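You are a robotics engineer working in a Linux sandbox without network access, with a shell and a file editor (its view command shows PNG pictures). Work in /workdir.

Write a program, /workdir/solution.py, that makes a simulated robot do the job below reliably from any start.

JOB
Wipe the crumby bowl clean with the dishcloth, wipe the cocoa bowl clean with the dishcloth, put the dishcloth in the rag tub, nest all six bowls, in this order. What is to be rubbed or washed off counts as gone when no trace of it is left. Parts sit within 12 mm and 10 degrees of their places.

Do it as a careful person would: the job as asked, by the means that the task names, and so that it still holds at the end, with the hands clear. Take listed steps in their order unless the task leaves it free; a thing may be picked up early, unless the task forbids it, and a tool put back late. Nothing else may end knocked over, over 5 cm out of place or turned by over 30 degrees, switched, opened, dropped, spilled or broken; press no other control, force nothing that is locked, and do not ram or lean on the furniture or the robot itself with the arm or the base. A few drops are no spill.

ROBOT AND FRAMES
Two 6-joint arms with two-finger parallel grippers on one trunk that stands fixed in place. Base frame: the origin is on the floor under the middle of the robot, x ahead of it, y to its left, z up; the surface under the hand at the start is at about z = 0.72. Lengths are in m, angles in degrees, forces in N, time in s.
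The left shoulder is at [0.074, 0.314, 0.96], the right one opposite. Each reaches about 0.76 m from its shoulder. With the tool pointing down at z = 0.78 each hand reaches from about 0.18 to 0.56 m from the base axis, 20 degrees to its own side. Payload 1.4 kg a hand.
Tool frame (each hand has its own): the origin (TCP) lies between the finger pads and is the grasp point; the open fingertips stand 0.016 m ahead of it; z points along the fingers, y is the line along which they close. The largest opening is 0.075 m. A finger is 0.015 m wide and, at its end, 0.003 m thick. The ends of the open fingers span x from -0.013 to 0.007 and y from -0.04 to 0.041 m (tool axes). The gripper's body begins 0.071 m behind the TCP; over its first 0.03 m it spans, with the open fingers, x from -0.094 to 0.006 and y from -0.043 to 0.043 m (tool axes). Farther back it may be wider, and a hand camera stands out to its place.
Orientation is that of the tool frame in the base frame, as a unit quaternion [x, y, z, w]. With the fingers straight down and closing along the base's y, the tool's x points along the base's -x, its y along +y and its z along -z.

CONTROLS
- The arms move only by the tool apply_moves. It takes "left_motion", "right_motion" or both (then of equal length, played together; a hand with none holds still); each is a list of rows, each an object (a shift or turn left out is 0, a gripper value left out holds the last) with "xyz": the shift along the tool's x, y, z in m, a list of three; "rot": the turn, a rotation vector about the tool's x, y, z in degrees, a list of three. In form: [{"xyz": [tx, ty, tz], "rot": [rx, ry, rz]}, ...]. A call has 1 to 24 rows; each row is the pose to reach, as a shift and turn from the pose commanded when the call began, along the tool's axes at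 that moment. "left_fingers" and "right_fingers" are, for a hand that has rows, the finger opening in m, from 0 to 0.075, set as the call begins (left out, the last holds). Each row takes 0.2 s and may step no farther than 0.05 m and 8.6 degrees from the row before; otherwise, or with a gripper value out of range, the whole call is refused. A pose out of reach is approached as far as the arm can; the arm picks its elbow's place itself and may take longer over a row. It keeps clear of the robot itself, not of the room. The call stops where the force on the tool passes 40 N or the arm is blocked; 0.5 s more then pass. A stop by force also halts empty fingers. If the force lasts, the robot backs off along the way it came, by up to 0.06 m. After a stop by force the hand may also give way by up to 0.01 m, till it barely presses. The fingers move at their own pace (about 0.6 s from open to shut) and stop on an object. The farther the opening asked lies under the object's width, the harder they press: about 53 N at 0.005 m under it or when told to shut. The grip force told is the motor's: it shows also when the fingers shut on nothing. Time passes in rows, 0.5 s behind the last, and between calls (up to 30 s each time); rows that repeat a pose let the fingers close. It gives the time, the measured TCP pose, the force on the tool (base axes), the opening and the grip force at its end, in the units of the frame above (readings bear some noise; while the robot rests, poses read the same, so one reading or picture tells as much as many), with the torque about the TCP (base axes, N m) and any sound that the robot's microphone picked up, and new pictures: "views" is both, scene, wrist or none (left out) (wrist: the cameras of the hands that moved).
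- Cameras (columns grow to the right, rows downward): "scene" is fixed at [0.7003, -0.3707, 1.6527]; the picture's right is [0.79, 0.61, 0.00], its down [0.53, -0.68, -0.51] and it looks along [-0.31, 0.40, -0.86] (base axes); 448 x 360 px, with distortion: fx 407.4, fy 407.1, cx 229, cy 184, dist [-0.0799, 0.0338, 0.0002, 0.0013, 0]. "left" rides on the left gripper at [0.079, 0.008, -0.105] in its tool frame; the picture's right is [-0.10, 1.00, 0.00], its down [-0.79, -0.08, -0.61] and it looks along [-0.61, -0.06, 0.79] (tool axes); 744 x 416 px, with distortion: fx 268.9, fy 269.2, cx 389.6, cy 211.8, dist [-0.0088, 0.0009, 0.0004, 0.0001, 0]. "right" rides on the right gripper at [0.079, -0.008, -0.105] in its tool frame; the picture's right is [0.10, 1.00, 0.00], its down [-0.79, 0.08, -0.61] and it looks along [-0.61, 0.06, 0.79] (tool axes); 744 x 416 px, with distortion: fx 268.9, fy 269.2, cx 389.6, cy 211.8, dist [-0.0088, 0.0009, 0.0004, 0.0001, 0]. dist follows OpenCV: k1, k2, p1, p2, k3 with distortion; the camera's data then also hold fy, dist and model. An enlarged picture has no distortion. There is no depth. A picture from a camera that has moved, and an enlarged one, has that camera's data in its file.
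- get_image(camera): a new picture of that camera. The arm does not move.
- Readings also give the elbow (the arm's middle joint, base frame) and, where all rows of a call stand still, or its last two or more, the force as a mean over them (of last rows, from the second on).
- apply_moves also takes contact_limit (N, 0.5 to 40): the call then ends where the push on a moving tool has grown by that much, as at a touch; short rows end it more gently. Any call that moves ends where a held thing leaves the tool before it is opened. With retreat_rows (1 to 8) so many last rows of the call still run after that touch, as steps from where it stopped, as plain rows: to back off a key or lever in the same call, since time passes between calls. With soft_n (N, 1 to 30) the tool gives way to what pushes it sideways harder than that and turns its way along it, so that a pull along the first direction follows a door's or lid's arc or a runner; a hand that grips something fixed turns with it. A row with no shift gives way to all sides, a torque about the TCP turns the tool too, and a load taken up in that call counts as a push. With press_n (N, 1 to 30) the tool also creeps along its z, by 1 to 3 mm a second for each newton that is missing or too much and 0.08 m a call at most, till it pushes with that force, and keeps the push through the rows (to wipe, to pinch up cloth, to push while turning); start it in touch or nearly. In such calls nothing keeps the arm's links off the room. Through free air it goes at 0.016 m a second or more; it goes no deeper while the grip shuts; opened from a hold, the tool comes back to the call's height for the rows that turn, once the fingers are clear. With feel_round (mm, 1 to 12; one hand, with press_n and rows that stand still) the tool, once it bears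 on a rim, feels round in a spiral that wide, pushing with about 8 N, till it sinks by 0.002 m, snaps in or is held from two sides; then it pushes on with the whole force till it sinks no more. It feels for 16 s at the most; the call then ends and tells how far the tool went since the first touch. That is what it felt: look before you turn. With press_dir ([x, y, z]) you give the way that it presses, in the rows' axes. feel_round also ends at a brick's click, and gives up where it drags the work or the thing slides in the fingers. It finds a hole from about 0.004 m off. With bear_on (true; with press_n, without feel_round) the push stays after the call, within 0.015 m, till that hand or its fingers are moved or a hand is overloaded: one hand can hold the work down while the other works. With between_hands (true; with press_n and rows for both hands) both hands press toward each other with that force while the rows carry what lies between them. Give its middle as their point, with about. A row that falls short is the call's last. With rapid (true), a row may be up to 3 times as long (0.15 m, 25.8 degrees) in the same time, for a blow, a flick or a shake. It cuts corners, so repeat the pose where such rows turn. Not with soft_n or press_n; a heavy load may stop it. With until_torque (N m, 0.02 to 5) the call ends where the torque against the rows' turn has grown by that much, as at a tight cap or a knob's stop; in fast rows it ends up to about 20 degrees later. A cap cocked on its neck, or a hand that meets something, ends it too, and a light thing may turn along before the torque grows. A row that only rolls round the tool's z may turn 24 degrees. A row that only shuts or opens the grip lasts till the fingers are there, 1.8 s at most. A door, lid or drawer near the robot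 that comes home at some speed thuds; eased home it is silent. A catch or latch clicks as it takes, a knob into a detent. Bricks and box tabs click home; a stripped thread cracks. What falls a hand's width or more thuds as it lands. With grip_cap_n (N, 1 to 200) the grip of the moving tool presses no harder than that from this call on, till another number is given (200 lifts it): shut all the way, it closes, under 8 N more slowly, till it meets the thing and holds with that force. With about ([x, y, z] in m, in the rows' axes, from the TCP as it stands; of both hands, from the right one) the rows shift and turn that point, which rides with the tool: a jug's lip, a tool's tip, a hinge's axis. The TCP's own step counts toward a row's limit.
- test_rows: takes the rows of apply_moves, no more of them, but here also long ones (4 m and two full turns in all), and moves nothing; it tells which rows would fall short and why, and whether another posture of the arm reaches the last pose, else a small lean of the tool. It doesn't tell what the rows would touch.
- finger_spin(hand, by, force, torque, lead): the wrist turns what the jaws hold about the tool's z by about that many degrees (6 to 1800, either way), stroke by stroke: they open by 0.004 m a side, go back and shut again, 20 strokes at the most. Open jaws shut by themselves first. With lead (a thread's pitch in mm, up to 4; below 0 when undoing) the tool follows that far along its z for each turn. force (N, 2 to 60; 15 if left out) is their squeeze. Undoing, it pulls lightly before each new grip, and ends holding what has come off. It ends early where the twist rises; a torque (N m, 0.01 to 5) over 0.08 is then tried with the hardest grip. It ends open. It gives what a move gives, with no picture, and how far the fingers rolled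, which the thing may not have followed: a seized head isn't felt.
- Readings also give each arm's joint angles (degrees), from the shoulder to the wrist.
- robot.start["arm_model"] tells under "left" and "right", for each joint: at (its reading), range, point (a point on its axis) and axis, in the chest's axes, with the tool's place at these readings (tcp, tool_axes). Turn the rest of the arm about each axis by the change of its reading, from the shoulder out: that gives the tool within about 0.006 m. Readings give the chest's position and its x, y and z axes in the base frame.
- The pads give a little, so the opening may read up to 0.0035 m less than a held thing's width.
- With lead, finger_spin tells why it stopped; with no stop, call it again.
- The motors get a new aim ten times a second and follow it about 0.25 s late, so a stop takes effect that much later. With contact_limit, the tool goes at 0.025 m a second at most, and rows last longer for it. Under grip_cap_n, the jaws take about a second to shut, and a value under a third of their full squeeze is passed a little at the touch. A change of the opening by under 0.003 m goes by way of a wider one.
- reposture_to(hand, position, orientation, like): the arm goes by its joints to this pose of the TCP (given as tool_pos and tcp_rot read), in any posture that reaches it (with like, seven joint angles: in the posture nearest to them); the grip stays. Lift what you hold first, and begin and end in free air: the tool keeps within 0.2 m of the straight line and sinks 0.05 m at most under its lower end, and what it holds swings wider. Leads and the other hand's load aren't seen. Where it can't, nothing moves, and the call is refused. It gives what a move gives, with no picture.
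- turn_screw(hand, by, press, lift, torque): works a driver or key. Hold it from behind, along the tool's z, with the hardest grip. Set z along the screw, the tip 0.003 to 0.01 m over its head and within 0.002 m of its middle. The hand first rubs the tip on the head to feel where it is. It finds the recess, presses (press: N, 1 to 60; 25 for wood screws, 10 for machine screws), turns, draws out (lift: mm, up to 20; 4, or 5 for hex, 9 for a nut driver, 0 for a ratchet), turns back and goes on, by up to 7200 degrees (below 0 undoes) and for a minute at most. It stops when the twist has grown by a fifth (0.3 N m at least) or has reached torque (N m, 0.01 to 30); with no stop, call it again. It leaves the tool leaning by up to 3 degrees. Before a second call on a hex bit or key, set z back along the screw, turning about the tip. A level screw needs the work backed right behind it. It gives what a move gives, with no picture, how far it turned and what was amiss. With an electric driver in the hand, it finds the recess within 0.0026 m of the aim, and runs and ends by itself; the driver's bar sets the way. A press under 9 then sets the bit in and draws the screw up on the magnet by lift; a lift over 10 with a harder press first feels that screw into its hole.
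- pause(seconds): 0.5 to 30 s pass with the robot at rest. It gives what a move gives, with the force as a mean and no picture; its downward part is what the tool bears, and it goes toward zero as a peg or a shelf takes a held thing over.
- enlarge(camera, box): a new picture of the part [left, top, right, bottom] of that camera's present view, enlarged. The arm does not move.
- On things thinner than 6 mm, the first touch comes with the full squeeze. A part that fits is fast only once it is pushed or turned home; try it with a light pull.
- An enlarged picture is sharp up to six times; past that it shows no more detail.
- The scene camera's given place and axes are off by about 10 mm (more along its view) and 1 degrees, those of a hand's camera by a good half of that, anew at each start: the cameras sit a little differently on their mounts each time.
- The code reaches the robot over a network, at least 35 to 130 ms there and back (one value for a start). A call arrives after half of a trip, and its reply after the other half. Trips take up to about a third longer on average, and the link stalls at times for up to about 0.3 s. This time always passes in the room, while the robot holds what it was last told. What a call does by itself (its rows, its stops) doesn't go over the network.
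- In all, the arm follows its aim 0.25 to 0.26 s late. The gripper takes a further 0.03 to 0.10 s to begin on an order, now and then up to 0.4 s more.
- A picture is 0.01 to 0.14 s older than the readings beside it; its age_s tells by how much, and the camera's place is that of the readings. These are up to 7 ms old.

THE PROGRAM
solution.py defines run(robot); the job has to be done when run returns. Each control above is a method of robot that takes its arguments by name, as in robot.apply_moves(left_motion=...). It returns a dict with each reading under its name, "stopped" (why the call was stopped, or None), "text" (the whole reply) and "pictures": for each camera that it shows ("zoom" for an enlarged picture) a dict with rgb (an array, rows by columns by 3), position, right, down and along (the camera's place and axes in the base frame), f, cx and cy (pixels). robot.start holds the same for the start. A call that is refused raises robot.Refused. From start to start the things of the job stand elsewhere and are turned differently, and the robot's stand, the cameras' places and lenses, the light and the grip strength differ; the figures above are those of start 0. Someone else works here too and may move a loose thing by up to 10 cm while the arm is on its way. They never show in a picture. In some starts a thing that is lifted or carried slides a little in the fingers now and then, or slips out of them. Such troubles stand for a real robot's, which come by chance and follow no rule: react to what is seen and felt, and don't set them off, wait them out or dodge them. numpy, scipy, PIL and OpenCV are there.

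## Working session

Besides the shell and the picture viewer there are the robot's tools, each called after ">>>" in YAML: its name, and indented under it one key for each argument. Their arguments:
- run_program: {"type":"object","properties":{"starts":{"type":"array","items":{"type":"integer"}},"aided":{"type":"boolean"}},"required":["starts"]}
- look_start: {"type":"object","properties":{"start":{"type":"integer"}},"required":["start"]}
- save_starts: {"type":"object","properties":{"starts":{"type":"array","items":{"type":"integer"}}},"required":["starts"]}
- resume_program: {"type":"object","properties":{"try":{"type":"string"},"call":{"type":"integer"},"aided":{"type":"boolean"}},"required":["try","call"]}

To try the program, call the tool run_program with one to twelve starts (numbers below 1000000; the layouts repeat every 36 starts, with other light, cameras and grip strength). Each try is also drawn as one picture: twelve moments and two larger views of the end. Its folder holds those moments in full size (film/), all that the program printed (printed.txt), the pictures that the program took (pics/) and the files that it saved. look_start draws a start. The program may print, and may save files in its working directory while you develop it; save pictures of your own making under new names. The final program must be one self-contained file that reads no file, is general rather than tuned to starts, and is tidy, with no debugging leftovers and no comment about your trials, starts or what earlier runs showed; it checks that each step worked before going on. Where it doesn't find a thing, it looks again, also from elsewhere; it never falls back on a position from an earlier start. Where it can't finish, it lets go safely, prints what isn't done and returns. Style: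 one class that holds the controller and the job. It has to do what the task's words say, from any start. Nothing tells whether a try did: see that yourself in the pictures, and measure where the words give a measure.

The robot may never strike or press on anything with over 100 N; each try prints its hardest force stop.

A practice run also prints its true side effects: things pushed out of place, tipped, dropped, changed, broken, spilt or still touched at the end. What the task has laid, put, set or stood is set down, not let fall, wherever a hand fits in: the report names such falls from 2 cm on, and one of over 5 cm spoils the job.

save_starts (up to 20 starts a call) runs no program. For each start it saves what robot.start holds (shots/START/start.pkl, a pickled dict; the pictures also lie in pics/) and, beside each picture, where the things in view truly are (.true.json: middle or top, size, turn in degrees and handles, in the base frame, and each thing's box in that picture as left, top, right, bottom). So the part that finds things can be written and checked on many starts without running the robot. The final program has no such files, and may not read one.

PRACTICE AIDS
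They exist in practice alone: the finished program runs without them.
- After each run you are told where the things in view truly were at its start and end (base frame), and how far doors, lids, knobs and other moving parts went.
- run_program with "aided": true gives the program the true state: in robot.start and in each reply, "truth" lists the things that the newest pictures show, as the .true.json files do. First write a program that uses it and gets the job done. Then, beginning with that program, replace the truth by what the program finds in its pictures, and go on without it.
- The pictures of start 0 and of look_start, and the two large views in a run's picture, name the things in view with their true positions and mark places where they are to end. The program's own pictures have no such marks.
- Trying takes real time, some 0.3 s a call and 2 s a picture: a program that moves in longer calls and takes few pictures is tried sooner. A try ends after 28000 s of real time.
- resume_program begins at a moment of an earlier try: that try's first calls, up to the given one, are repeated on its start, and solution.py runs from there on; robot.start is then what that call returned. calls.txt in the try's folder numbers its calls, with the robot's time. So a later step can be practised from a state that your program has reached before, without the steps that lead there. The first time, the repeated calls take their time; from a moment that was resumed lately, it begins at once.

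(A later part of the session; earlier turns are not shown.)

```bash
cd /workdir && sed -n 420,780p src/3_job.py
```

```text
        """The cost and rotation of the best way to stand on the cloth, closing along one of its sides."""
        outward, options = unit(level(place - SHOULDER[hand])), []
        for quarter in range(4):
            for skew in np.radians((0, -15, 15, -30, 30)):
                for lean in np.radians((0, 8, 16, 24, 34)):
                    rotation = pointing_down(yaw + skew + quarter * np.pi / 2, lean, outward)
                    poses = [(place + UP * (TABLE + lift), rotation) for lift in (0.02, 0.09, 0.14)]
                    cost = (self.strain(hand, poses, 0.06 if within is None else 0.04, inside=[within])
                            + 2 * abs(skew) + lean * (3 + 6 * abs(rotation[:, 1] @ outward))
                            + 0.2 * abs(posture(hand, poses[0]).angles[5]))
                    options.append((cost, len(options), rotation))
        return min(options)[::2]

    def sight_cloth(self, view):
        self.sight_neighbours(view, CLOTH)
        cloth = find_cloth(view)
        if cloth:
            cloth.moved = apart(cloth.centre, self.place[CLOTH])
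            self.note(CLOTH, cloth.centre)
        return cloth

    def pick_cloth(self, hand):
        """Pinches the cloth up by its middle, if it can be through all its layers."""
        pinches = 0
        for _ in range(10):
            self.known(CLOTH)
            cloth = self.sight_cloth(self.look_at(hand, CLOTH, fingers=0.06))
            if cloth is None:
                self.search(CLOTH)
            if cloth is None or (cloth.moved > 0.04 and cloth.whole < 0.97):
                continue
            spot, within = self.pinch_spot(cloth)
            cost, rotation = self.pinch_rotation(hand, spot, cloth.yaw, within)
            if cost > 15:
                raise RuntimeError("the dishcloth is out of reach")
            self.travel(hand, (spot + UP * (TABLE + 0.12), rotation), 0.06 if within is None else 0.04)
            cloth = self.sight_cloth(self.look(hand))
            if cloth is None or cloth.moved > 0.03:
                continue
            if cloth.whole > 0.9:
                spot = (spot + self.pinch_spot(cloth)[0]) / 2
            rotation = turn([*self.error[hand][1:], 0.0]).T @ rotation
            self.go(hand, (spot + UP * (TABLE + self.error[hand][0] + 0.032), rotation), 0.02)
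            self.press(hand, 7 + min(pinches, 3) * 2, [self.pose(hand)] * 12)
            self.press(hand, 5 + min(pinches, 3) * 2, [self.pose(hand)] * 2, **{f"{hand}_fingers": 0.0})
            pinches += 1
            if self.opening(hand) > (0.003 if pinches < 3 else 0.001):
                self.holding[hand] = CLOTH
            else:
                self.grip(hand, 0.03)
            self.go(hand, (spot + UP * (TABLE + 0.15), rotation))
            if self.holding[hand]:
                return
        raise RuntimeError("the dishcloth cannot be picked up")

    def wipe_pose(self, hand, name, stance, offset, lift):
        """Fingertips at offset from the bowl's middle; a leaning hand swings more than it shifts."""
        yaw, lean = stance
        outward = unit(level(self.place[name] - SHOULDER[hand]))
        rotation = pointing_down(yaw, lean + min(9.0 * lean, 3.0) * (offset @ outward), outward)
        return self.place[name] + offset + UP * (TABLE + 0.005 + lift) - FINGERTIP * rotation[:, 2], rotation

    def wipe_stance(self, hand, name):
        """Yaw and lean with which the hand gets all over the bowl's floor, or None."""
        outward = unit(level(self.place[name] - SHOULDER[hand]))
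        offsets = [turn(UP * angle) @ outward * self.stroke_radius(name) for angle in np.arange(4) * np.pi / 2]
        now, options = self.pose(hand)[1], []
        for yaw in np.arctan2(outward[1], outward[0]) + np.radians(np.arange(-105, 106, 15)):
            for lean in np.radians((0, 7, 14, 20)):
                poses = [self.wipe_pose(hand, name, (yaw, lean), offset, 0.0) for offset in offsets]
                poses.append(self.wipe_pose(hand, name, (yaw, lean), np.zeros(3), 0.11))
                cost = self.strain(hand, poses, 0.005, inside=[name])
                if cost < 10:
                    cost += 4 * lean + 0.3 * np.linalg.norm(turn_vector(now.T @ poses[-1][1]))
                    options.append((cost, (yaw, lean)))
        return min(options)[1] if options else None

    @staticmethod
    def stroke_radius(name):
        return RADIUS[name] * FLOOR_SHARE - 0.021

    def wipe(self, name):
        """Rubs the bowl's floor in circles till a close look shows no trace; false if a part stayed out of sight."""
        hand, stances, traces, rounds, rubbed = self.wiper, [], [], 0, True

        def hover():
            stances.append(self.wipe_stance(hand, name))
            return stances[-1] and self.wipe_pose(hand, name, stances[-1], np.zeros(3), 0.11)

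        for _ in range(12):
            if not self.holding[hand]:
                self.pick_cloth(hand)
            if not self.hover_over(hand, name, hover):
                self.put_aside(hand)
                self.bring_within_reach(name)
                continue
            rubbed = self.holding[hand] and self.rub(hand, name, stances[-1], traces, wary=rubbed)
            if rubbed:
                traces, all_seen = self.traces_in(name, rounds % 4)
                rounds += 1
                if not len(traces) and (all_seen or rounds > 2):
                    return all_seen
        raise RuntimeError(f"the {name} cannot be wiped clean")

    def rub(self, hand, name, stance, traces, wary):
        """One round of wiping from the hover, drawn towards the traces; false if it was not done.

        It is left undone if a last look shows the bowl elsewhere or, when wary, does not show it.
        """
        middle, expected = np.zeros(3), self.place[name]
        self.go(hand, self.wipe_pose(hand, name, stance, middle, 0.065))
        seen = self.sight(self.look(hand), name, seen=0.25)
        done = (seen or not wary) and apart(self.place[name], expected) < 0.02 and self.holding[hand]
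        if done:
            self.go(hand, self.wipe_pose(hand, name, stance, middle, 0.008 + self.error[hand][0]), 0.02)
            done = self.press(hand, 5, [self.pose(hand)] * 4)
        bias = np.clip(0.25 * np.mean(traces, axis=0), -0.008, 0.008) if len(traces) else middle
        for sense in (1, -1):
            if done and self.holding[hand]:
                lift = self.pose(hand)[0][2] - self.wipe_pose(hand, name, stance, middle, 0.0)[0][2]
                offsets = [min(1.0, row / 4, (24 - row) / 5)
                           * (bias + self.stroke_radius(name) * heading(sense * row * 0.7)) for row in range(1, 25)]
                done = self.press(hand, 5, [self.wipe_pose(hand, name, stance, offset, lift) for offset in offsets])
        hover = self.wipe_pose(hand, name, stance, middle, 0.11)
        self.go(hand, hover)
        self.settle(hand, hover, 0.012)
        return bool(done and self.holding[hand])

    def traces_in(self, name, rounds):
        """Where close looks find specks on the bowl's floor, and whether they saw all of it.

        The more rounds there were, the farther off it looks and the rather with the free hand.
        """
        looks = [(self.wiper, -0.8), (self.wiper, 0.8), (OTHER[self.wiper], 0.0)]
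        reach, unseen = RADIUS[name] * (FLOOR_SHARE + 0.15), True
        while looks:
            plans = [self.outlook(hand, self.place[name] + UP * TABLE, 0.7 * RADIUS[name], 0.28 + 0.01 * rounds, aside)
                     for hand, aside in looks]
            index = int(np.argmin([cost + (1 - rounds) * (aside == 0) for (cost, _), (_, aside) in zip(plans, looks)]))
            (cost, pose), hand = plans[index], looks.pop(index)[0]
            if cost >= 10:
                continue
            self.travel(hand, pose)
            view = self.look(hand)
            fit = self.sight(view, name)
            if fit is None:
                continue
            pixels = project(view, tilted(fit.centre - UP * HEIGHT[name] + reach * ring(16), fit.tilt, view.pivot))
            size = view.rgb.shape[1::-1]
            box = np.r_[pixels.min(0).clip(0, size), pixels.max(0).clip(0, size)].astype(int)
            if min(box[2:] - box[:2]) < 30:
                continue
            picture = self.robot.enlarge(camera=hand, box=box.tolist())["pictures"]["zoom"]
            traces, hidden = find_traces(self.view_of(hand, (picture, self.pose(hand), self.opening(hand))), name, fit)
            unseen = unseen & hidden
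            if len(traces) or unseen.mean() < 0.02:
                return traces, True
        return [], False

    def tub_poses(self, hand):
        """Poses over and in the tub, the latter as deep as the hand fits; both None if it is out of reach."""
        place, now = self.place[TUB], self.pose(hand)[1]
        outward, options = unit(level(place - SHOULDER[hand])), []
        yaws = np.arctan2(outward[1], outward[0]) + np.radians(np.arange(-105, 106, 15))
        for yaw, lean in product(yaws, np.radians((0, 10, 18, 26, 32, 38, 44, 50, 56, 62))):
            rotation = pointing_down(yaw, lean, outward)
            for lift in (0.02, 0.032, 0.044, 0.056, 0.068):
                low = place + UP * (TABLE + lift) - FINGERTIP * rotation[:, 2] - outward * 0.006 * lean, rotation
                high = shifted(low, UP * (max(0.135, 0.17 * lean) - lift) - outward * 0.009 * lean)
                cost = self.strain(hand, [low, high], 0.028, care=4, inside=[TUB])
                if cost < 10:
                    sight_line = unit(place + UP * rim_height(TUB) - high[0] - rotation @ self.mount[hand])
                    cost += (2 * lean + 1000 * lift ** 2 + 0.3 * np.linalg.norm(turn_vector(now.T @ rotation))
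                             + 6 * max(0.0, sight_line[2] + 0.7))
                    options.append((cost, len(options), high, low))
        return min(options)[2:] if options else (None, None)

    def hoist_pose(self, hand, rotation):
        """A pose high over the tub, from which even the unfolded cloth hangs clear of the rim."""
        outward, options = unit(level(self.place[TUB] - SHOULDER[hand])), []
        for lift in (0.3, 0.26, 0.22, 0.18, 0.14):
            for extra in np.radians((0, 10, 20, 30, 40)):
                leaning = turn(np.cross(outward, UP) * extra) @ rotation
                pose = self.place[TUB] + UP * (TABLE + lift) - FINGERTIP * leaning[:, 2], leaning
                options.append((self.strain(hand, [pose], 0.005) + 2 * extra - 25 * lift, len(options), pose))
        return min(options)[2]

    def stow_cloth(self):
        """Lowers the cloth onto the tub's floor; true once all of it is seen to be inside."""
        hand = self.wiper
        for _ in range(7):
            if not self.holding[hand]:
                if apart(self.place[CLOTH], self.place[TUB]) < RADIUS[TUB] and self.cloth_in_tub(hand):
                    return True
                self.pick_cloth(hand)
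            self.hover_over(hand, TUB, lambda: self.tub_poses(hand)[0])
            expected, (high, low) = self.place[TUB], self.tub_poses(hand)
            if high is None:
                self.search(TUB)
            if high is None or not self.holding[hand]:
                continue
            top = self.hoist_pose(hand, high[1])
            self.move(hand, line(self.pose(hand), top) + [top] * 2 + line(top, high, 0.025))
            fit = self.sight(self.look(hand), TUB)
            if self.holding[hand] and apart(self.place[TUB], expected) < 0.02:
                rise = np.clip(fit.centre[2] - rim_height(TUB) if fit else self.error[hand][0], -0.01, 0.02)
                self.go(hand, shifted(low, self.place[TUB] - expected + UP * rise), 0.02, touching=True)
                self.let_go(hand, 0.028)
                self.go(hand, high, 0.03)
                if self.cloth_in_tub(hand):
                    return True
        raise RuntimeError("the dishcloth cannot be put in the rag tub")

    def let_go(self, hand, opening):
        self.grip(hand, opening)
        self.holding[hand] = None

    def cloth_in_tub(self, hand):
        """True if the cloth shows inside the tub's rim and nowhere round it."""
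        for afresh in (False, True):
            view = self.look_at(hand, TUB, 0.02, 0.075, distance=0.25, afresh=afresh)
            fit = self.sight(view, TUB)
            if fit:
                mouth = np.zeros_like(view.clear)
                cv2.fillConvexPoly(mouth, project(view, fit.rim).astype(np.int32), 1)
                around = cv2.dilate(mouth, np.ones((61, 61))) - cv2.dilate(mouth, np.ones((7, 7)))
                red = cloth_mask(view)
                if (red * mouth).sum() > 0.04 * mouth.sum() and (red * around).sum() < 0.01 * mouth.sum():
                    return True
        return False

    # ------------------------------------------------------------ the bowls

    def on_table(self, name, spot):
        low, high = self.table
        margin = 0.4 * RADIUS[name] * np.array([1.0, 1.0, 0.0])
        return spot[0] > PLATFORM_FRONT + 0.06 and (low + margin <= spot).all() and (spot <= high - margin).all()

    def free_spots(self, name, gap=0.018, movable=()):
        """Spots among the things where this one could stand, each with the movable things in its way."""
        low, high = self.table
        spots = []
        for x in np.arange(low[0], high[0], 0.01):
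            for y in np.arange(low[1], high[1], 0.01):
                spot = np.array([x, y, 0.0])
                blockers = [other for other, place in self.place.items()
                            if other != name and apart(spot, place) < RADIUS[name] + RADIUS[other] + gap]
                if all(other in movable for other in blockers) and self.on_table(name, spot):
                    spots.append((spot, blockers))
        return spots

    def elbow_room(self, name, spot):
        return min(apart(spot, place) - RADIUS[name] - RADIUS[other]
                   for other, place in self.place.items() if other != name)

    def bring_within_reach(self, name):
        """If the wiping hand cannot get at the bowl, moves it closer, and first what stands in the way."""
        for _ in range(8):
            if apart(self.known(name), SHOULDER[self.wiper]) > 0.56:
                self.look_round(name)
            if apart(self.place[name], SHOULDER[self.wiper]) < 0.605 and self.wipe_stance(self.wiper, name):
                return
            move = self.next_move(name, 0.018) or self.next_move(name, 0.008)
            if move is None:
                break
            self.transfer(*move)
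        raise RuntimeError(f"the {name} cannot be brought within reach of the cloth")

    def next_move(self, name, gap):
        """The bowl to move, and where to, for the named one to get near the wiping hand; None if there is no room."""
        here, movable = self.place[name], [other for other in BOWLS[2:] if other in self.place]
        spots = [(spot, blockers) for spot, blockers in self.free_spots(name, gap, movable)
                 if 0.28 < apart(spot, SHOULDER[self.wiper]) < 0.585 and spot[0] > 0.27 and apart(spot, here) > 0.02]
        rooms = {other: [aside for aside, _ in self.free_spots(other, gap)
                         if min(apart(aside, shoulder) for shoulder in SHOULDER.values()) < 0.6] for other in movable}
        for spot, blockers in sorted(spots, key=lambda option: apart(option[0], here) + 0.15 * len(option[1])):
            if not blockers:
                return name, spot
            left = [[aside for aside in rooms[other] if apart(aside, spot) > RADIUS[name] + RADIUS[other] + 2 * gap]
                    for other in blockers]
            if all(left):
                other = blockers[0]
                return other, min(left[0], key=lambda aside: apart(aside, self.place[other])
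                                  - 6 * min(0.035, self.elbow_room(other, aside)))
        return None

    def look_round(self, name):
        """Takes the places of a bowl and its neighbours from one picture."""
        for _ in range(3):
            view = self.look_at(self.nearest_hand(name), name, 0.03, distance=0.33)
            if self.sight(view, name):
                return self.sight_neighbours(view, name)
            self.search(name)

    def plan_grip(self, name, goal):
        """The hand, azimuth, side and lean for a grip on the rim that also suits the goal, or None."""
        centre, azimuths, options = self.known(name) + UP * rim_height(name), np.radians(np.arange(0, 360, 15)), []
        at_goal = self.nest if apart(goal, self.place[CRUMBY]) < 0.03 else ()
        for hand in SHOULDER:
            if max(apart(SHOULDER[hand], centre), apart(SHOULDER[hand], goal)) > 0.82:
                continue
            for side in (1, -1):
                ends = []
                for azimuth in azimuths:
                    pose = rim_grip(name, goal + UP * rim_height(name), azimuth, side, FLARE[name])
                    ends.append((self.strain(hand, [pose, shifted(pose, 0.095 * UP)], 0.014, ignore=(name, *at_goal)),
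                                 posture(hand, pose).angles[5]))
                for lean, azimuth in product(FLARE[name] + np.radians((0, 7, 14, 20, 27, 34)), azimuths):
                    pose = rim_grip(name, centre, azimuth, side, lean)
                    roll = posture(hand, pose).angles[5]
                    costs = (self.strain(hand, [pose, shifted(pose, 0.085 * UP), self.grip_hover(pose)],
                                         self.grip_opening(name), care=5, ignore=(name,)),
                             min(end + 0.25 * abs(roll - end_roll) for end, end_roll in ends))
                    dislike = sum(1.5 + 1.5 * (failed[3] == lean) for failed in self.failed_grips
                                  if failed[:2] == (name, hand) and np.cos(failed[2] - azimuth) > 0.8)
                    if max(costs) < 11.5:
                        options.append((sum(costs) + 6 * (max(costs) >= 10) + 9 * lean + dislike
                                        + 0.5 * apart(SHOULDER[hand], centre), hand, azimuth, side, lean))
        return min(options)[1:] if options else None

    @staticmethod
    def grip_opening(name):
        return 0.032 if name == TINY else 0.038

    @staticmethod
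    def grip_hover(pose):
        return shifted(backed(pose, 0.055), 0.05 * UP)

    def pick_bowl(self, name, hand, azimuth, side, lean):
        """Takes the bowl by its rim and lifts it clear; false if it has to be tried again."""
        centre, attempt = self.place[name] + UP * rim_height(name), (name, hand, azimuth, lean)
        grip = rim_grip(name, centre, azimuth, side, lean)
        self.travel(hand, self.grip_hover(grip), self.grip_opening(name))
        for stage, leeway in ((0.04, 0.04), (0.0, 0.014)):
            fit = self.sight(self.look(hand), name)
            if fit is None or apart(fit.centre, centre) > leeway:
                self.go(hand, self.grip_hover(grip))
                if fit is None:
                    self.failed_grips.append(attempt)
                    self.relocate(hand, name)
                return False
            centre = fit.centre
            position, rotation = rim_grip(name, centre, azimuth, side, lean)
            grip = position, turn([*fit.tilt, 0.0]).T @ rotation
            self.go(hand, backed(grip, stage), 0.025 if stage else 0.012)
        if self.pose(hand)[0][2] > grip[0][2] + 0.009:
            self.failed_grips.append(attempt)
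            self.go(hand, self.grip_hover(grip), 0.025)
            self.look_round(name)
            return False
        self.settle(hand, grip)
        self.grip(hand, 0.0)
        grasp = np.array([PAD_MIDDLE, 0.0, FINGERTIP + 2 * BEAD - BITE[name], -side * FLARE[name], 0.0])
        self.holding[hand] = name
        self.load = SimpleNamespace(name=name, grasp=grasp, width=self.opening(hand), droop=0.0)
        away = sum(unit(level(centre - place)) * np.clip(RADIUS[name] + RADIUS[other] + 0.01 - apart(centre, place),
                                                         0.0, 0.015)
                   for other, place in self.place.items() if other not in (name, CLOTH) and not self.nested(other))
        clear = shifted(self.pose(hand), away + 0.004 * UP)
        self.move(hand, line(self.pose(hand), clear, 0.01) + line(clear, shifted(clear, 0.021 * UP), 0.01))
        if self.holding[hand]:
```

```bash
cd /workdir && sed -n 780,1110p src/3_job.py
```

```text
        if self.holding[hand]:
            self.sight_held(hand, self.look(hand))
        if self.secure(hand):
            return True
        self.failed_grips.append(attempt)
        self.put_aside(hand)
        return False

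    @property
    def in_hand(self):
        """Rim centre and upward axis of the held bowl in the tool frame."""
        centre, axes = held_bowl(self.load.name, self.load.grasp)
        return centre, axes[:, 2]

    def held_centre(self, hand):
        position, rotation = self.pose(hand)
        return position + rotation @ self.in_hand[0]

    def sight_held(self, hand, view):
        """Measures how the bowl sits in the fingers, and hides it in the view.

        A narrower opening tells that it has slid, and is then looked for farther off.
        """
        load, (position, rotation) = self.load, self.pose(hand)
        slid = self.opening(hand) < load.width - 0.0005
        fit = find_held(view, (position, rotation), load.name, np.r_[PAD_MIDDLE, 0.0, load.grasp[2:]], 1 + 2 * slid)
        if fit.score > 0.45 and abs(abs(fit.state[3]) - FLARE[load.name]) < 0.3 and fit.state[2] < 0.009:
            load.grasp, load.width = fit.state, self.opening(hand)
        centre, axes = held_bowl(load.name, load.grasp)
        body = [ring(24) * RADIUS[load.name] * share - UP * HEIGHT[load.name] * depth
                for share, depth in ((1.0, 0.0), (0.82, 0.55), (FLOOR_SHARE + 0.04, 1.0))]
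        hide(view, position + (centre + np.vstack(body) @ axes.T) @ rotation.T, margin=3)

    def secure(self, hand):
        """True if the bowl is still firmly held; one that may have swung down is reckoned to hang by its rim."""
        load = self.load
        if self.holding[hand] and self.opening(hand) < load.width - 0.0005:
            self.sight_held(hand, self.look(hand))
        if self.opening(hand) < max(0.0032, load.width - 0.0012):
            load.droop, load.grasp[2] = 1.8 * RADIUS[load.name] - HEIGHT[load.name], 0.008
        return bool(self.holding[hand]) and not load.droop

    def holding_pose(self, rotation, centre):
        """The pose nearest this rotation that holds the bowl level with its rim's centre here."""
        rotation = turn(righting(rotation @ self.in_hand[1])) @ rotation
        return centre - rotation @ self.in_hand[0], rotation

    def carrying_height(self, hand, start, end):
        """The rim's height at which the held bowl safely clears what stands along this way."""
        name, way = self.load.name, [start + (end - start) * t for t in np.linspace(0, 1, 12)]
        beneath = [HEIGHT[other] for other, place in self.place.items() if other != name
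                   and min(apart(point, place) for point in way) < RADIUS[name] + RADIUS[other] + 0.012]
        return rim_height(name) + self.error[hand][0] + max(beneath, default=0.0) + self.load.droop + 0.028

    def carry(self, hand, goal, among):
        """Carries the held bowl, no higher than needed, to above the goal; false if it did not get there."""
        name, here = self.load.name, self.held_centre(hand)
        height = UP * self.carrying_height(hand, here, goal)
        lifted = level(here) + height
        lifted[0] = max(lifted[0], min(PLATFORM_FRONT + RADIUS[name] + 0.02, lifted[0] + 0.025))
        start = shifted(self.pose(hand), lifted - here)
        upright, options = righting(start[1] @ self.in_hand[1]), []
        for yaw in np.radians(np.arange(-195, 196, 15)):
            count = int(max(apart(here, goal) / 0.03, abs(yaw) / 0.11, np.linalg.norm(upright) / 0.06)) + 2
            shares = np.arange(1, count + 1) / count
            rotations = [turn(UP * yaw * t) @ turn(upright * t) @ start[1] for t in shares]
            path = [(lifted + (goal + height - lifted) * t - rotation @ self.in_hand[0], rotation)
                    for t, rotation in zip(shares, rotations)]
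            seat = self.holding_pose(rotations[-1], goal + UP * rim_height(name))
            cost = (1.5 * self.strain(hand, [seat, path[-1], backed(seat, 0.05)], 0.014, ignore=among)
                    + 0.5 * self.strain(hand, path[::2], 0.006, ignore=among) + 0.2 * abs(yaw))
            options.append((cost, yaw, path))
        return self.move(hand, line(self.pose(hand), start, 0.02) + min(options)[2])

    def transfer(self, name, spot=None):
        """Moves a bowl to a spot on the table or, without one, into the nest; true if it was set down there."""
        plan = self.plan_grip(name, self.place[CRUMBY] if spot is None else spot)
        if plan is None:
            self.hand_over(name, spot)
        if plan is None or not self.pick_bowl(name, *plan):
            return False
        hand = plan[0]
        for _ in range(6):
            arrived = self.carry(hand, *((self.place[CRUMBY], self.nest) if spot is None else (spot, ())))
            if arrived and self.secure(hand):
                if spot is not None:
                    self.stand(hand, spot)
                if spot is not None or self.seat(hand):
                    return True
            if not self.secure(hand):
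                break
        self.put_aside(hand)
        return False

    def hand_over(self, name, goal):
        """Moves a bowl that neither hand can take all the way to a spot that both reach."""
        spot = min((spot for spot, _ in self.free_spots(name) if spot[0] > 0.28), default=self.place[name],
                   key=lambda spot: max(0.55, *(apart(spot, shoulder) for shoulder in SHOULDER.values()))
                   - 2 * min(0.04, self.elbow_room(name, spot)))
        if apart(spot, self.place[name]) < 0.03 or (goal is not None and apart(spot, goal) < 0.03):
            raise RuntimeError(f"the {name} is out of reach")
        self.transfer(name, spot)

    def find_nest_beside(self, hand):
        """With a bowl held over the nest, steps aside till it no longer hides the nest; a fit or None."""
        name, start, here = self.load.name, self.pose(hand), self.held_centre(hand)
        inward, tries = unit(level(here - start[0])), []
        for shift in (0.0, 0.025, 0.05, 0.075, 0.1):
            for rise in (0.0, 0.04, 0.08):
                lift = max(rise, self.carrying_height(hand, here, here + inward * shift) - here[2])
                pose = shifted(start, inward * shift + UP * lift)
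                hidden = max(0.0, RADIUS[name] - shift - rise * np.tan(FLARE[name]))
                tries.append((self.strain(hand, [pose], 0.006) + 40 * hidden + 12 * rise + 4 * shift, len(tries), pose))
        poses = [min(tries)[2]] + [shifted(start, 0.05 * UP + 0.1 * turn(UP * angle) @ inward)
                                   for angle in (np.pi / 2, np.pi, -np.pi / 2)]
        for pose in poses:
            if self.strain(hand, [pose], 0.006) < 10:
                high = shifted(self.pose(hand), UP * min(0.02, max(0.0, pose[0][2] - self.pose(hand)[0][2])))
                self.move(hand, line(self.pose(hand), high) + line(high, pose, 0.03))
                if not self.secure(hand):
                    break
                view = self.look(hand)
                self.sight_held(hand, view)
                fit = self.sight_nest(view, self.nest)
                if fit:
                    return fit
        return None

    def seat_pose(self, hand, nest):
        """The pose that sets the held bowl in the innermost one, tipped and shifted to leave the finger room."""
        name = self.load.name
        error = turn([*nest.tilt, 0.0])
        _, rotation = self.holding_pose(error @ self.pose(hand)[1], nest.centre)
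        inward, tip = unit(level(rotation @ self.in_hand[0])), 0.05
        rotation = turn(np.cross(UP, inward) * tip) @ rotation
        centre = nest.centre + self.nest_seat(name) + INSET[name] * inward + UP * tip * FLOOR_SHARE * RADIUS[name]
        return centre - rotation @ self.in_hand[0], error.T @ rotation

    def nest_seat(self, name):
        """Where a bowl's rim belongs in the nest: halfway between the middles of the outermost and the next."""
        rank = BOWLS.index(name)
        return 0.5 * level(self.nest[BOWLS[rank - 1]]) + UP * (HEIGHT[name] - HEIGHT[CRUMBY] + rank * SHEET)

    def seat(self, hand):
        """Lowers the held bowl into the nest, steering by the rims; false if the nest is not below it."""
        expected = self.place[CRUMBY]
        first = nest = self.find_nest_beside(hand)
        if nest is None or apart(nest.centre, expected) > 0.025:
            return False
        hover = HEIGHT[self.load.name] + 0.02
        for gap in (hover, 0.028, 0.012):
            seat = self.seat_pose(hand, nest)
            now, above = self.pose(hand), shifted(seat, UP * gap)
            over = shifted(above, UP * max(0.0, now[0][2] - above[0][2]) * (gap == hover))
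            arrived = self.move(hand, line(now, over, 0.03 if gap == hover else 0.012) + line(over, above, 0.02))
            if not self.secure(hand):
                return False
            view = self.look(hand)
            self.sight_held(hand, view)
            guess = np.r_[nest.centre, nest.tilt]
            fit = fit_rims(view, self.rims_of(self.nest), guess, guess, np.array([4, 4, 2, 8, 8]) / 1000, 0.005)
            if not arrived or (fit.seen > 0.15 and fit.score < 0.5 * min(0.5, fit.seen / 0.6)):
                self.go(hand, shifted(seat, UP * hover), 0.02)
                return False
            if fit.seen > 0.2 and apart(fit.centre, first.centre) < 0.009:
                nest = fit
        self.set_down(hand, self.seat_pose(hand, nest))
        return True

    def stand(self, hand, spot):
        """Sets the held bowl on the table; one that hangs by its rim is laid back as it comes down."""
        seat = self.holding_pose(self.pose(hand)[1], spot + UP * (rim_height(self.load.name) + self.error[hand][0]))
        if self.load.droop:
            self.go(hand, shifted(seat, UP * self.load.droop + 0.4 * level(spot - seat[0])), 0.02)
        self.set_down(hand, seat)

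    def set_down(self, hand, seat):
        """Lowers the held bowl till it bears, opens just enough and draws out along its wall."""
        self.go(hand, shifted(seat, 0.005 * UP), 0.012)
        self.settle(hand, shifted(seat, 0.005 * UP), 0.008)
        for _ in range(6):
            before = self.pose(hand)[0][2]
            self.go(hand, (np.r_[seat[0][:2], before - 0.004], seat[1]), 0.003, touching=True)
            if not self.holding[hand] or (before - self.pose(hand)[0][2] < 0.002 and before < seat[0][2] + 0.008):
                break
        rest = self.pose(hand)[0]
        self.let_go(hand, self.opening(hand) + 0.009)
        self.lead[hand] = np.clip(self.lead[hand], -self.lag[hand], self.lag[hand])
        loose = rest + 0.006 * UP, self.pose(hand)[1]
        self.go(hand, backed(loose, 0.003), 0.004)
        begun, clear = backed(loose, 0.011), backed(loose, BITE[self.load.name] + 0.004)
        way_out = line(begun, clear, 0.007) + line(clear, shifted(clear, 0.04 * UP), 0.02)
        if not self.move(hand, line(self.pose(hand), begun, 0.007) + way_out):
            self.go(hand, way_out[-1], 0.02)

    def put_aside(self, hand):
        """Sets a bowl on the nearest free spot of the table, the cloth out of the way, and lifts the hand clear."""
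        name = self.holding[hand]
        if name is None:
            self.go(hand, shifted(self.pose(hand), 0.05 * UP))
            return
        here = self.place[name]
        near = SHOULDER[hand] if name == CLOTH else here
        spots = [spot for spot, _ in self.free_spots(name) or self.free_spots(name, 0.0)
                 if 0.26 < apart(spot, SHOULDER[hand]) < 0.6]
        spot = min(spots, key=lambda spot: apart(spot, near) - 3 * min(0.04, self.elbow_room(name, spot)), default=here)
        if name != CLOTH and self.elbow_room(name, here) > 0 and self.on_table(TINY, here):
            spot = here
        if name == CLOTH:
            rotation = self.pinch_rotation(hand, spot, 0.0, None)[1]
            self.travel(hand, (spot + UP * (TABLE + 0.15), rotation))
            self.go(hand, (spot + UP * (TABLE + 0.028), rotation), 0.03)
            self.let_go(hand, 0.05)
            self.go(hand, (spot + UP * (TABLE + 0.13), rotation))
            return
        for _ in range(3):
            if not self.holding[hand] or apart(spot, self.place[name]) < 0.005 or self.carry(hand, spot, ()):
                break
        self.stand(hand, spot) if self.holding[hand] else self.put_aside(hand)

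    def read_nest(self, view, name):
        """Measures where each rim lies in the nest; true, and the bowl is counted in, if its own is among them."""
        nest = {**self.nest, name: self.nest_seat(name)}
        whole = self.sight_nest(view, nest)
        if whole is None:
            return False
        for span in (0.013, 0.005):
            fits = {other: find_rims(view, lone_rim(other), whole.centre + offset, span, (0.0015, 0.003),
                                     np.r_[0.0, whole.tilt], 2)[0] for other, offset in nest.items()}
            if fits[name].score < 0.5:
                fits[name] = find_rims(view, lone_rim(name), whole.centre + nest[name], 0.025, (0.008, 0.1),
                                       np.r_[0.0, whole.tilt])[0]
            if min(fits[name].score, fits[CRUMBY].score + 0.15) < 0.5:
                return False
            for other, fit in fits.items():
                if fit.score > 0.5:
                    nest[other] = level(fit.rim.mean(axis=0) - fits[CRUMBY].rim.mean(axis=0)) + UP * nest[other][2]
            guess = np.r_[fits[CRUMBY].centre, whole.tilt]
            whole = fit_rims(view, self.rims_of(nest), guess, guess, np.array([10, 10, 6, 40, 40]) / 1000, 0.004)
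        self.nest = nest
        for other in nest:
            self.note(other, whole.centre)
        return True

    def off_centre(self, name):
        """How far a nested bowl is from the middle of the outermost or of the next one."""
        return max(apart(self.nest[name], self.nest[other]) for other in (CRUMBY, BOWLS[BOWLS.index(name) - 1]))

    def nudge(self, name, seat):
        """Lowers the shut fingers into the innermost bowl and opens them till one has pushed it to this seat."""
        expected, flare, options = self.place[name], FLARE[name], []
        way, opening = unit(level(seat - self.nest[name])), min(0.075, 2 * apart(seat, self.nest[name]) + 0.014)
        wall = seat + way * (RADIUS[name] - 3.5 * BEAD) - 0.012 * (UP + np.tan(flare) * way)
        for hand, side, lean in product(SHOULDER, (1, -1), np.radians((0, 8, 16, 24, 32))):
            outward = unit(level(expected - SHOULDER[hand]))
            rotation = pointing_down(np.arctan2(way[1], way[0]) - side * np.pi / 2, lean, outward)
            tip = np.array([-0.003, side * (opening / 2 + 0.003), FINGERTIP])
            pose = expected + UP * rim_height(CRUMBY) + wall - rotation @ tip, rotation
            cost = self.strain(hand, [pose, shifted(pose, 0.075 * UP)], 0.0, inside=self.nest) + 4 * lean
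            options.append((cost + 2 * apart(self.pose(hand)[0], expected), len(options), hand, tip, pose))
        cost, _, hand, tip, pose = min(options)
        if cost > 12:
            return
        self.travel(hand, shifted(pose, 0.075 * UP), 0.0)
        nest = self.sight_nest(self.look(hand), self.nest)
        if nest is None or apart(nest.centre, expected) > 0.035:
            return
        error, normal = turn([*nest.tilt, 0.0]), np.cos(flare) * way - np.sin(flare) * UP
        pose = nest.centre + wall - pose[1] @ tip, error.T @ pose[1]
        above = shifted(pose, 0.035 * UP)
        if self.move(hand, line(self.pose(hand), above) + line(above, pose, 0.012)):
            self.settle(hand, pose, 0.005)
            position, rotation = self.pose(hand)
            gap = (nest.centre + wall - position - error @ rotation @ tip) @ normal
            opening += 2 * gap / abs(error @ rotation[:, 1] @ normal)
            self.grip(hand, float(np.clip(opening, 0.004, min(0.075, 1.4 * RADIUS[name]))))
            self.grip(hand, 0.0)
        self.go(hand, shifted(self.pose(hand), 0.08 * UP), 0.025)

    def make_room(self):
        """Slides the outermost bowl, while it is empty, away from one that could hardly be gripped beside it."""
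        for name in BOWLS[2:] * 2:
            here, centre = self.place[CRUMBY], self.known(name) + UP * rim_height(name)
            if apart(here, centre) > RADIUS[CRUMBY] + RADIUS[name] + 0.06:
                continue
            plan, others = self.plan_grip(name, here), [other for other in self.place if other != CRUMBY]
            if plan is None or self.clearance(plan[0], rim_grip(name, centre, *plan[1:]), self.grip_opening(name),
                                              ignore=others) < 0.018:
                shift = max((0.03 * turn(UP * angle) @ unit(level(here - centre)) for angle in (0.0, -0.6, 0.6)),
                            key=lambda shift: self.elbow_room(CRUMBY, here + shift))
                if self.elbow_room(CRUMBY, here + shift) > 0.02 and self.on_table(CRUMBY, here + shift):
                    self.nudge(CRUMBY, shift)
                    self.look_round(CRUMBY)

    def sits_in_nest(self, name):
        """Looks into the nest, and nudges the bowl till it sits in the middle; false if it is not in there."""
        misses = nudges = 0
        while misses < 3:
            hand = min(SHOULDER, key=lambda hand: apart(self.pose(hand)[0], self.place[CRUMBY]))
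            view = self.look_at(hand, CRUMBY, 0.0, 0.075, distance=0.27 + 0.02 * misses, afresh=misses > 0)
            if not self.read_nest(view, name):
                misses += 1
                if misses == 2 and not self.sight_nest(view, self.nest):
                    self.search(CRUMBY)
            elif self.off_centre(name) < 0.0065 + 0.0007 * nudges or nudges == 4:
                self.sight_neighbours(view, CRUMBY)
                return True
            else:
                self.nudge(name, self.nest_seat(name))
                nudges += 1
        if name not in self.nest:
            self.search(name)
        return name in self.nest

    def nest_bowls(self):
        """Puts each bowl into the next larger one; true if all are then seen to sit in the middle."""
        self.make_room()
        for name in BOWLS[1:]:
            for _ in range(8):
                seated = self.transfer(name)
                if (seated or apart(self.place[name], self.place[CRUMBY]) < RADIUS[CRUMBY]) and self.sits_in_nest(name):
                    break
            else:
                raise RuntimeError(f"the {name} does not sit in the nest")
        return max(self.off_centre(name) for name in BOWLS[1:]) < 0.012


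def run(robot):
    BowlJob(robot).run()
```

```bash
cd /workdir && cat dev/views.py && cat dev/build.sh && cat dev/footer*.py 2>/dev/null | head -150; ls dev
```

```text
"""calibrated views of a logged run"""
import sys,re; sys.path.insert(0,'dev')
from rl import *
from scipy.spatial.transform import Rotation as Rot
S=sol()
class Run:
    def __init__(s,run):
        s.L=load(run); s.dbg=open(f'runs/{run}/dbg.txt').read().split('\n'); s.M={}
        for line in s.dbg:
            m=re.match(r'\S+ \S+ calibrate (\w+) -> None (.*)',line)
            if m: s.M[m[1]]=np.array(eval(m[2]))/1000
    def reading(s,n):
        while 'left_tool_pos' not in s.L[n][2]: n-=1
        return s.L[n][2]
    def view(s,n):
        r=s.L[n][2]; h=next(iter(r['pictures'])); h=s.L[n][1].get('camera',h); q=s.reading(n)
        pose=(np.array(q[h+'_tool_pos']),Rot.from_quat(q[h+'_tcp_rot']).as_matrix())
        v=S.make_view(pic(r)); v.eye,v.pivot=pose[0]+pose[1]@s.M[h],pose[0]; S.hide_gripper(v,pose,q[h+'_gripper_width']); v.error=np.zeros(3); v.pose=pose; v.hand=h; v.w=q[h+'_gripper_width']
        return v
    def truth(s,n):
        T={}
        for _,_,r in s.L[:n+1]:
            for t in r.get('truth') or []:
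                if 'centre' in t and ('bowl' in t['name'] or 'tub' in t['name']): T[min(S.VESSELS,key=lambda k:abs(2*S.RADIUS[k]-t['size'][0]))]=t
        return T
def draw(v,*rims,g=0.7):
    im=(255*(v.rgb/255)**g).astype(np.uint8).copy()
    for k,r in enumerate(rims):
        for p in S.project(v,r).reshape(-1,2)[::2]: cv2.circle(im,tuple(np.round(p).astype(int).tolist()),1,[(255,0,0),(0,255,0),(0,120,255),(255,255,0)][k%4],-1)
    return im
#!/bin/bash
# build.sh            clean solution ; build.sh dev [experiment.py]  with logging footer
cd /workdir; cat src/1_geo.py src/2_vis.py src/3_job.py > ${OUT:-solution.py}
if [ "$1" = dev ]; then
 { echo; echo "_EXPERIMENT = None; _SPY = False"; echo "_TRACED = [n for n in 'survey calibrate sight sight_nest sight_held move press pick_cloth wipe_stance rub traces_in cloth_in_tub plan_grip pick_bowl carry seat set_down transfer sits_in_nest put_aside search relocate bring_within_reach seat_pose let_go secure stand sight_cloth wipe stow_cloth look_round read_nest nudge make_room'.split() if hasattr(BowlJob, n)]"
 [ -n "$2" ] && cat $2; cat dev/foot.py; } >> ${OUT:-solution.py}
fi
python -m py_compile ${OUT:-solution.py}
a.png
b.png
base.py
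build.sh
calls.py
co.png
cr.png
e1.py
e2.py
ed.py
ends.py
fake.py
foot.py
kin.py
lagan.py
mos.py
nestset.py
ref.py
rl.py
rows.pkl
set1.py
sheet0.png
sheet1.png
sheet2.png
solution_026.py
strip.py
summ.py
t1.py
t2.py
t3.py
t4.py
t5.py
t6.py
t7.py
t_218.py
t_col.py
t_dist.py
t_drag.py
t_gap.py
t_gloss.py
t_lean.py
t_m2.py
t_mask.py
t_nest.py
t_nest2.py
t_nest3.py
t_push.py
t_reach.py
t_rise.py
t_slide.py
t_tr.py
t_tr2.py
t_tr3.py
t_tub.py
t_tubplan.py
t_x.py
tune.py
unwrap.py
views.py
vis.py
x_cloth.py
x_grip.py
x_nest.py
x_slide.py
x_steep.py
zall.py
zooms.py
zooms2.py
```

```bash
cd /workdir && grep -n -i "read_nest\|nudge\|sits_in\|transfer" runs/031_start218/dbg.txt | cut -c1-260 | head -90; echo; grep -n -i "read_nest\|nudge\|sits_in\|transfer" runs/031_start74/dbg.txt | cut -c1-260 | head -60
```

```text
167:82-124 t196 transfer cocoa bowl -> True 
170:126-126 t198 read_nest cocoa bowl -> True [5, -4] TRUE [0.576, -0.023] [4, -2, -1]t0
173:124-126 t198 sits_in_nest cocoa bowl -> True [5, -4] TRUE [0.576, -0.023] [4, -2, -1]t0
212:126-156 t236 transfer large prep bowl -> True 
215:158-158 t237 read_nest large prep bowl -> True [9, -7] [-9, -7] TRUE [0.567, -0.014] [-3, 6, -1]t0 [3, 12, 1]t2
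221:158-165 t250 nudge large prep bowl -> None TRUE [0.574, -0.009] [10, 7, 2]t2 [20, 13, 4]t5
224:167-167 t251 read_nest large prep bowl -> False [9, -7] [-9, -7] TRUE [0.574, -0.009] [10, 7, 2]t2 [20, 13, 4]t5
227:170-170 t259 read_nest large prep bowl -> False [9, -7] [-9, -7] TRUE [0.574, -0.009] [10, 7, 2]t2 [20, 13, 4]t5
238:181-181 t278 read_nest large prep bowl -> False [9, -7] [-9, -7] TRUE [0.574, -0.009] [10, 7, 2]t2 [20, 13, 4]t5
239:156-181 t278 sits_in_nest large prep bowl -> True [9, -7] [-9, -7] TRUE [0.574, -0.009] [10, 7, 2]t2 [20, 13, 4]t5
279:181-213 t320 transfer medium prep bowl -> True 
282:215-215 t322 read_nest medium prep bowl -> True [14, 6] [-6, -3] [0, 22] TRUE [0.561, -0.011] [-5, -1, -1]t0 [-11, 1, -1]t0 [-10, 1, -1]t0
286:215-218 t330 nudge medium prep bowl -> None TRUE [0.561, -0.011] [-5, -1, -1]t0 [-11, 1, -1]t0 [-10, 1, -1]t0
289:220-220 t333 read_nest medium prep bowl -> True [-8, -1] [-13, 1] [-12, 1] TRUE [0.561, -0.011] [-5, -1, -1]t0 [-11, 1, -1]t0 [-10, 1, -1]t0
295:220-228 t346 nudge medium prep bowl -> None TRUE [0.561, -0.011] [-5, -1, -1]t0 [-8, 0, -1]t0 [-3, -1, -1]t0
298:230-230 t348 read_nest medium prep bowl -> True [-5, -4] [-7, -4] [-2, -5] TRUE [0.561, -0.011] [-5, -1, -1]t0 [-8, 0, -1]t0 [-3, -1, -1]t0
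300:213-230 t348 sits_in_nest medium prep bowl -> True [-5, -4] [-7, -4] [-2, -5] TRUE [0.561, -0.011] [-5, -1, -1]t0 [-8, 0, -1]t0 [-3, -1, -1]t0
336:230-258 t381 transfer small prep bowl -> True 
339:260-260 t383 read_nest small prep bowl -> True [-6, 3] [5, 13] [5, 8] [1, 28] TRUE [0.561, -0.011] [-5, -1, -1]t0 [-8, 0, -1]t0 [-12, 4, -1]t0 [-8, 7, -1]t0
345:260-267 t397 nudge small prep bowl -> None TRUE [0.561, -0.011] [-6, -1, -1]t0 [-8, -6, -1]t0 [-9, -11, -1]t0 [-9, -17, -1]t0
348:269-269 t400 read_nest small prep bowl -> True [-7, -1] [-10, -5] [-11, -10] [-11, -16] TRUE [0.561, -0.011] [-6, -1, -1]t0 [-8, -6, -1]t0 [-9, -11, -1]t0 [-9, -17, -1]t0
353:269-275 t408 nudge small prep bowl -> None TRUE [0.561, -0.011] [-6, -1, -1]t0 [-8, -6, -1]t0 [-8, -7, -1]t0 [-6, -2, -1]t0
356:277-277 t410 read_nest small prep bowl -> True [-7, -1] [-10, -5] [-10, -6] [-7, -1] TRUE [0.561, -0.011] [-6, -1, -1]t0 [-8, -6, -1]t0 [-8, -7, -1]t0 [-6, -2, -1]t0
358:258-277 t410 sits_in_nest small prep bowl -> True [-7, -1] [-10, -5] [-10, -6] [-7, -1] TRUE [0.561, -0.011] [-6, -1, -1]t0 [-8, -6, -1]t0 [-8, -7, -1]t0 [-6, -2, -1]t0
397:277-304 t444 transfer tiny prep bowl -> True 
400:306-306 t445 read_nest tiny prep bowl -> True [-6, 0] [-8, -4] [-8, -5] [-3, -4] [2, -4] TRUE [0.561, -0.011] [-6, -1, -1]t0 [-8, -6, -1]t0 [-8, -7, -1]t0 [-3, -5, -1]t0 [1, -6, -1]t0
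402:304-306 t445 sits_in_nest tiny prep bowl -> True [-6, 0] [-8, -4] [-8, -5] [-3, -4] [2, -4] TRUE [0.561, -0.011] [-6, -1, -1]t0 [-8, -6, -1]t0 [-8, -7, -1]t0 [-3, -5, -1]t0 [1, -6, -1]t0

133:82-109 t186 transfer cocoa bowl -> True 
136:111-111 t188 read_nest cocoa bowl -> True [5, -4] TRUE [0.571, -0.029] [5, 0, -1]t0
139:109-111 t188 sits_in_nest cocoa bowl -> True [5, -4] TRUE [0.571, -0.029] [5, 0, -1]t0
185:111-145 t228 transfer large prep bowl -> True 
188:147-147 t230 read_nest large prep bowl -> True [-4, 6] [5, 11] TRUE [0.568, -0.027] [-4, 5, -1]t0 [4, 11, 2]t3
194:147-154 t245 nudge large prep bowl -> None TRUE [0.568, -0.027] [-4, 5, -1]t0 [4, 11, 2]t3
197:156-156 t246 read_nest large prep bowl -> True [-3, 4] [5, 9] TRUE [0.568, -0.027] [-4, 5, -1]t0 [4, 11, 2]t3
202:156-162 t254 nudge large prep bowl -> None TRUE [0.568, -0.027] [-4, 5, -1]t0 [-2, 1, -1]t0
205:164-164 t255 read_nest large prep bowl -> True [-4, 1] [-2, -3] TRUE [0.568, -0.027] [-4, 5, -1]t0 [-2, 1, -1]t0
207:145-164 t255 sits_in_nest large prep bowl -> True [-4, 1] [-2, -3] TRUE [0.568, -0.027] [-4, 5, -1]t0 [-2, 1, -1]t0
240:164-188 t286 transfer medium prep bowl -> True 
243:190-190 t287 read_nest medium prep bowl -> True [-3, 6] [-3, 6] [5, 12] TRUE [0.568, -0.027] [-4, 4, -1]t0 [-3, 4, -1]t0 [4, 11, 2]t3
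249:190-197 t301 nudge medium prep bowl -> None TRUE [0.568, -0.027] [-4, 4, -1]t0 [-3, 4, -1]t0 [-5, 0, -1]t0
252:199-199 t303 read_nest medium prep bowl -> True [-5, 5] [-4, 5] [-6, 1] TRUE [0.568, -0.027] [-4, 4, -1]t0 [-3, 4, -1]t0 [-5, 0, -1]t0
254:188-199 t303 sits_in_nest medium prep bowl -> True [-5, 5] [-4, 5] [-6, 1] TRUE [0.568, -0.027] [-4, 4, -1]t0 [-3, 4, -1]t0 [-5, 0, -1]t0
289:199-226 t333 transfer small prep bowl -> True 
292:228-228 t336 read_nest small prep bowl -> True [-4, 5] [-3, 6] [-7, 4] [-1, 4] TRUE [0.568, -0.027] [-4, 4, -1]t0 [-3, 4, -1]t0 [-8, 2, -1]t0 [-2, 3, -1]t0
295:226-228 t336 sits_in_nest small prep bowl -> True [-4, 5] [-3, 6] [-7, 4] [-1, 4] TRUE [0.568, -0.027] [-4, 4, -1]t0 [-3, 4, -1]t0 [-8, 2, -1]t0 [-2, 3, -1]t0
346:228-263 t374 transfer tiny prep bowl -> True 
349:265-265 t375 read_nest tiny prep bowl -> True [-5, 5] [-5, 5] [-9, 4] [-5, 0] [-3, 4] TRUE [0.568, -0.027] [-4, 4, -1]t0 [-3, 4, -1]t0 [-8, 2, -1]t0 [-4, -2, -1]t0 [-2, 3, -1]t0
350:263-265 t375 sits_in_nest tiny prep bowl -> True [-5, 5] [-5, 5] [-9, 4] [-5, 0] [-3, 4] TRUE [0.568, -0.027] [-4, 4, -1]t0 [-3, 4, -1]t0 [-8, 2, -1]t0 [-4, -2, -1]t0 [-2, 3, -1]t0
```

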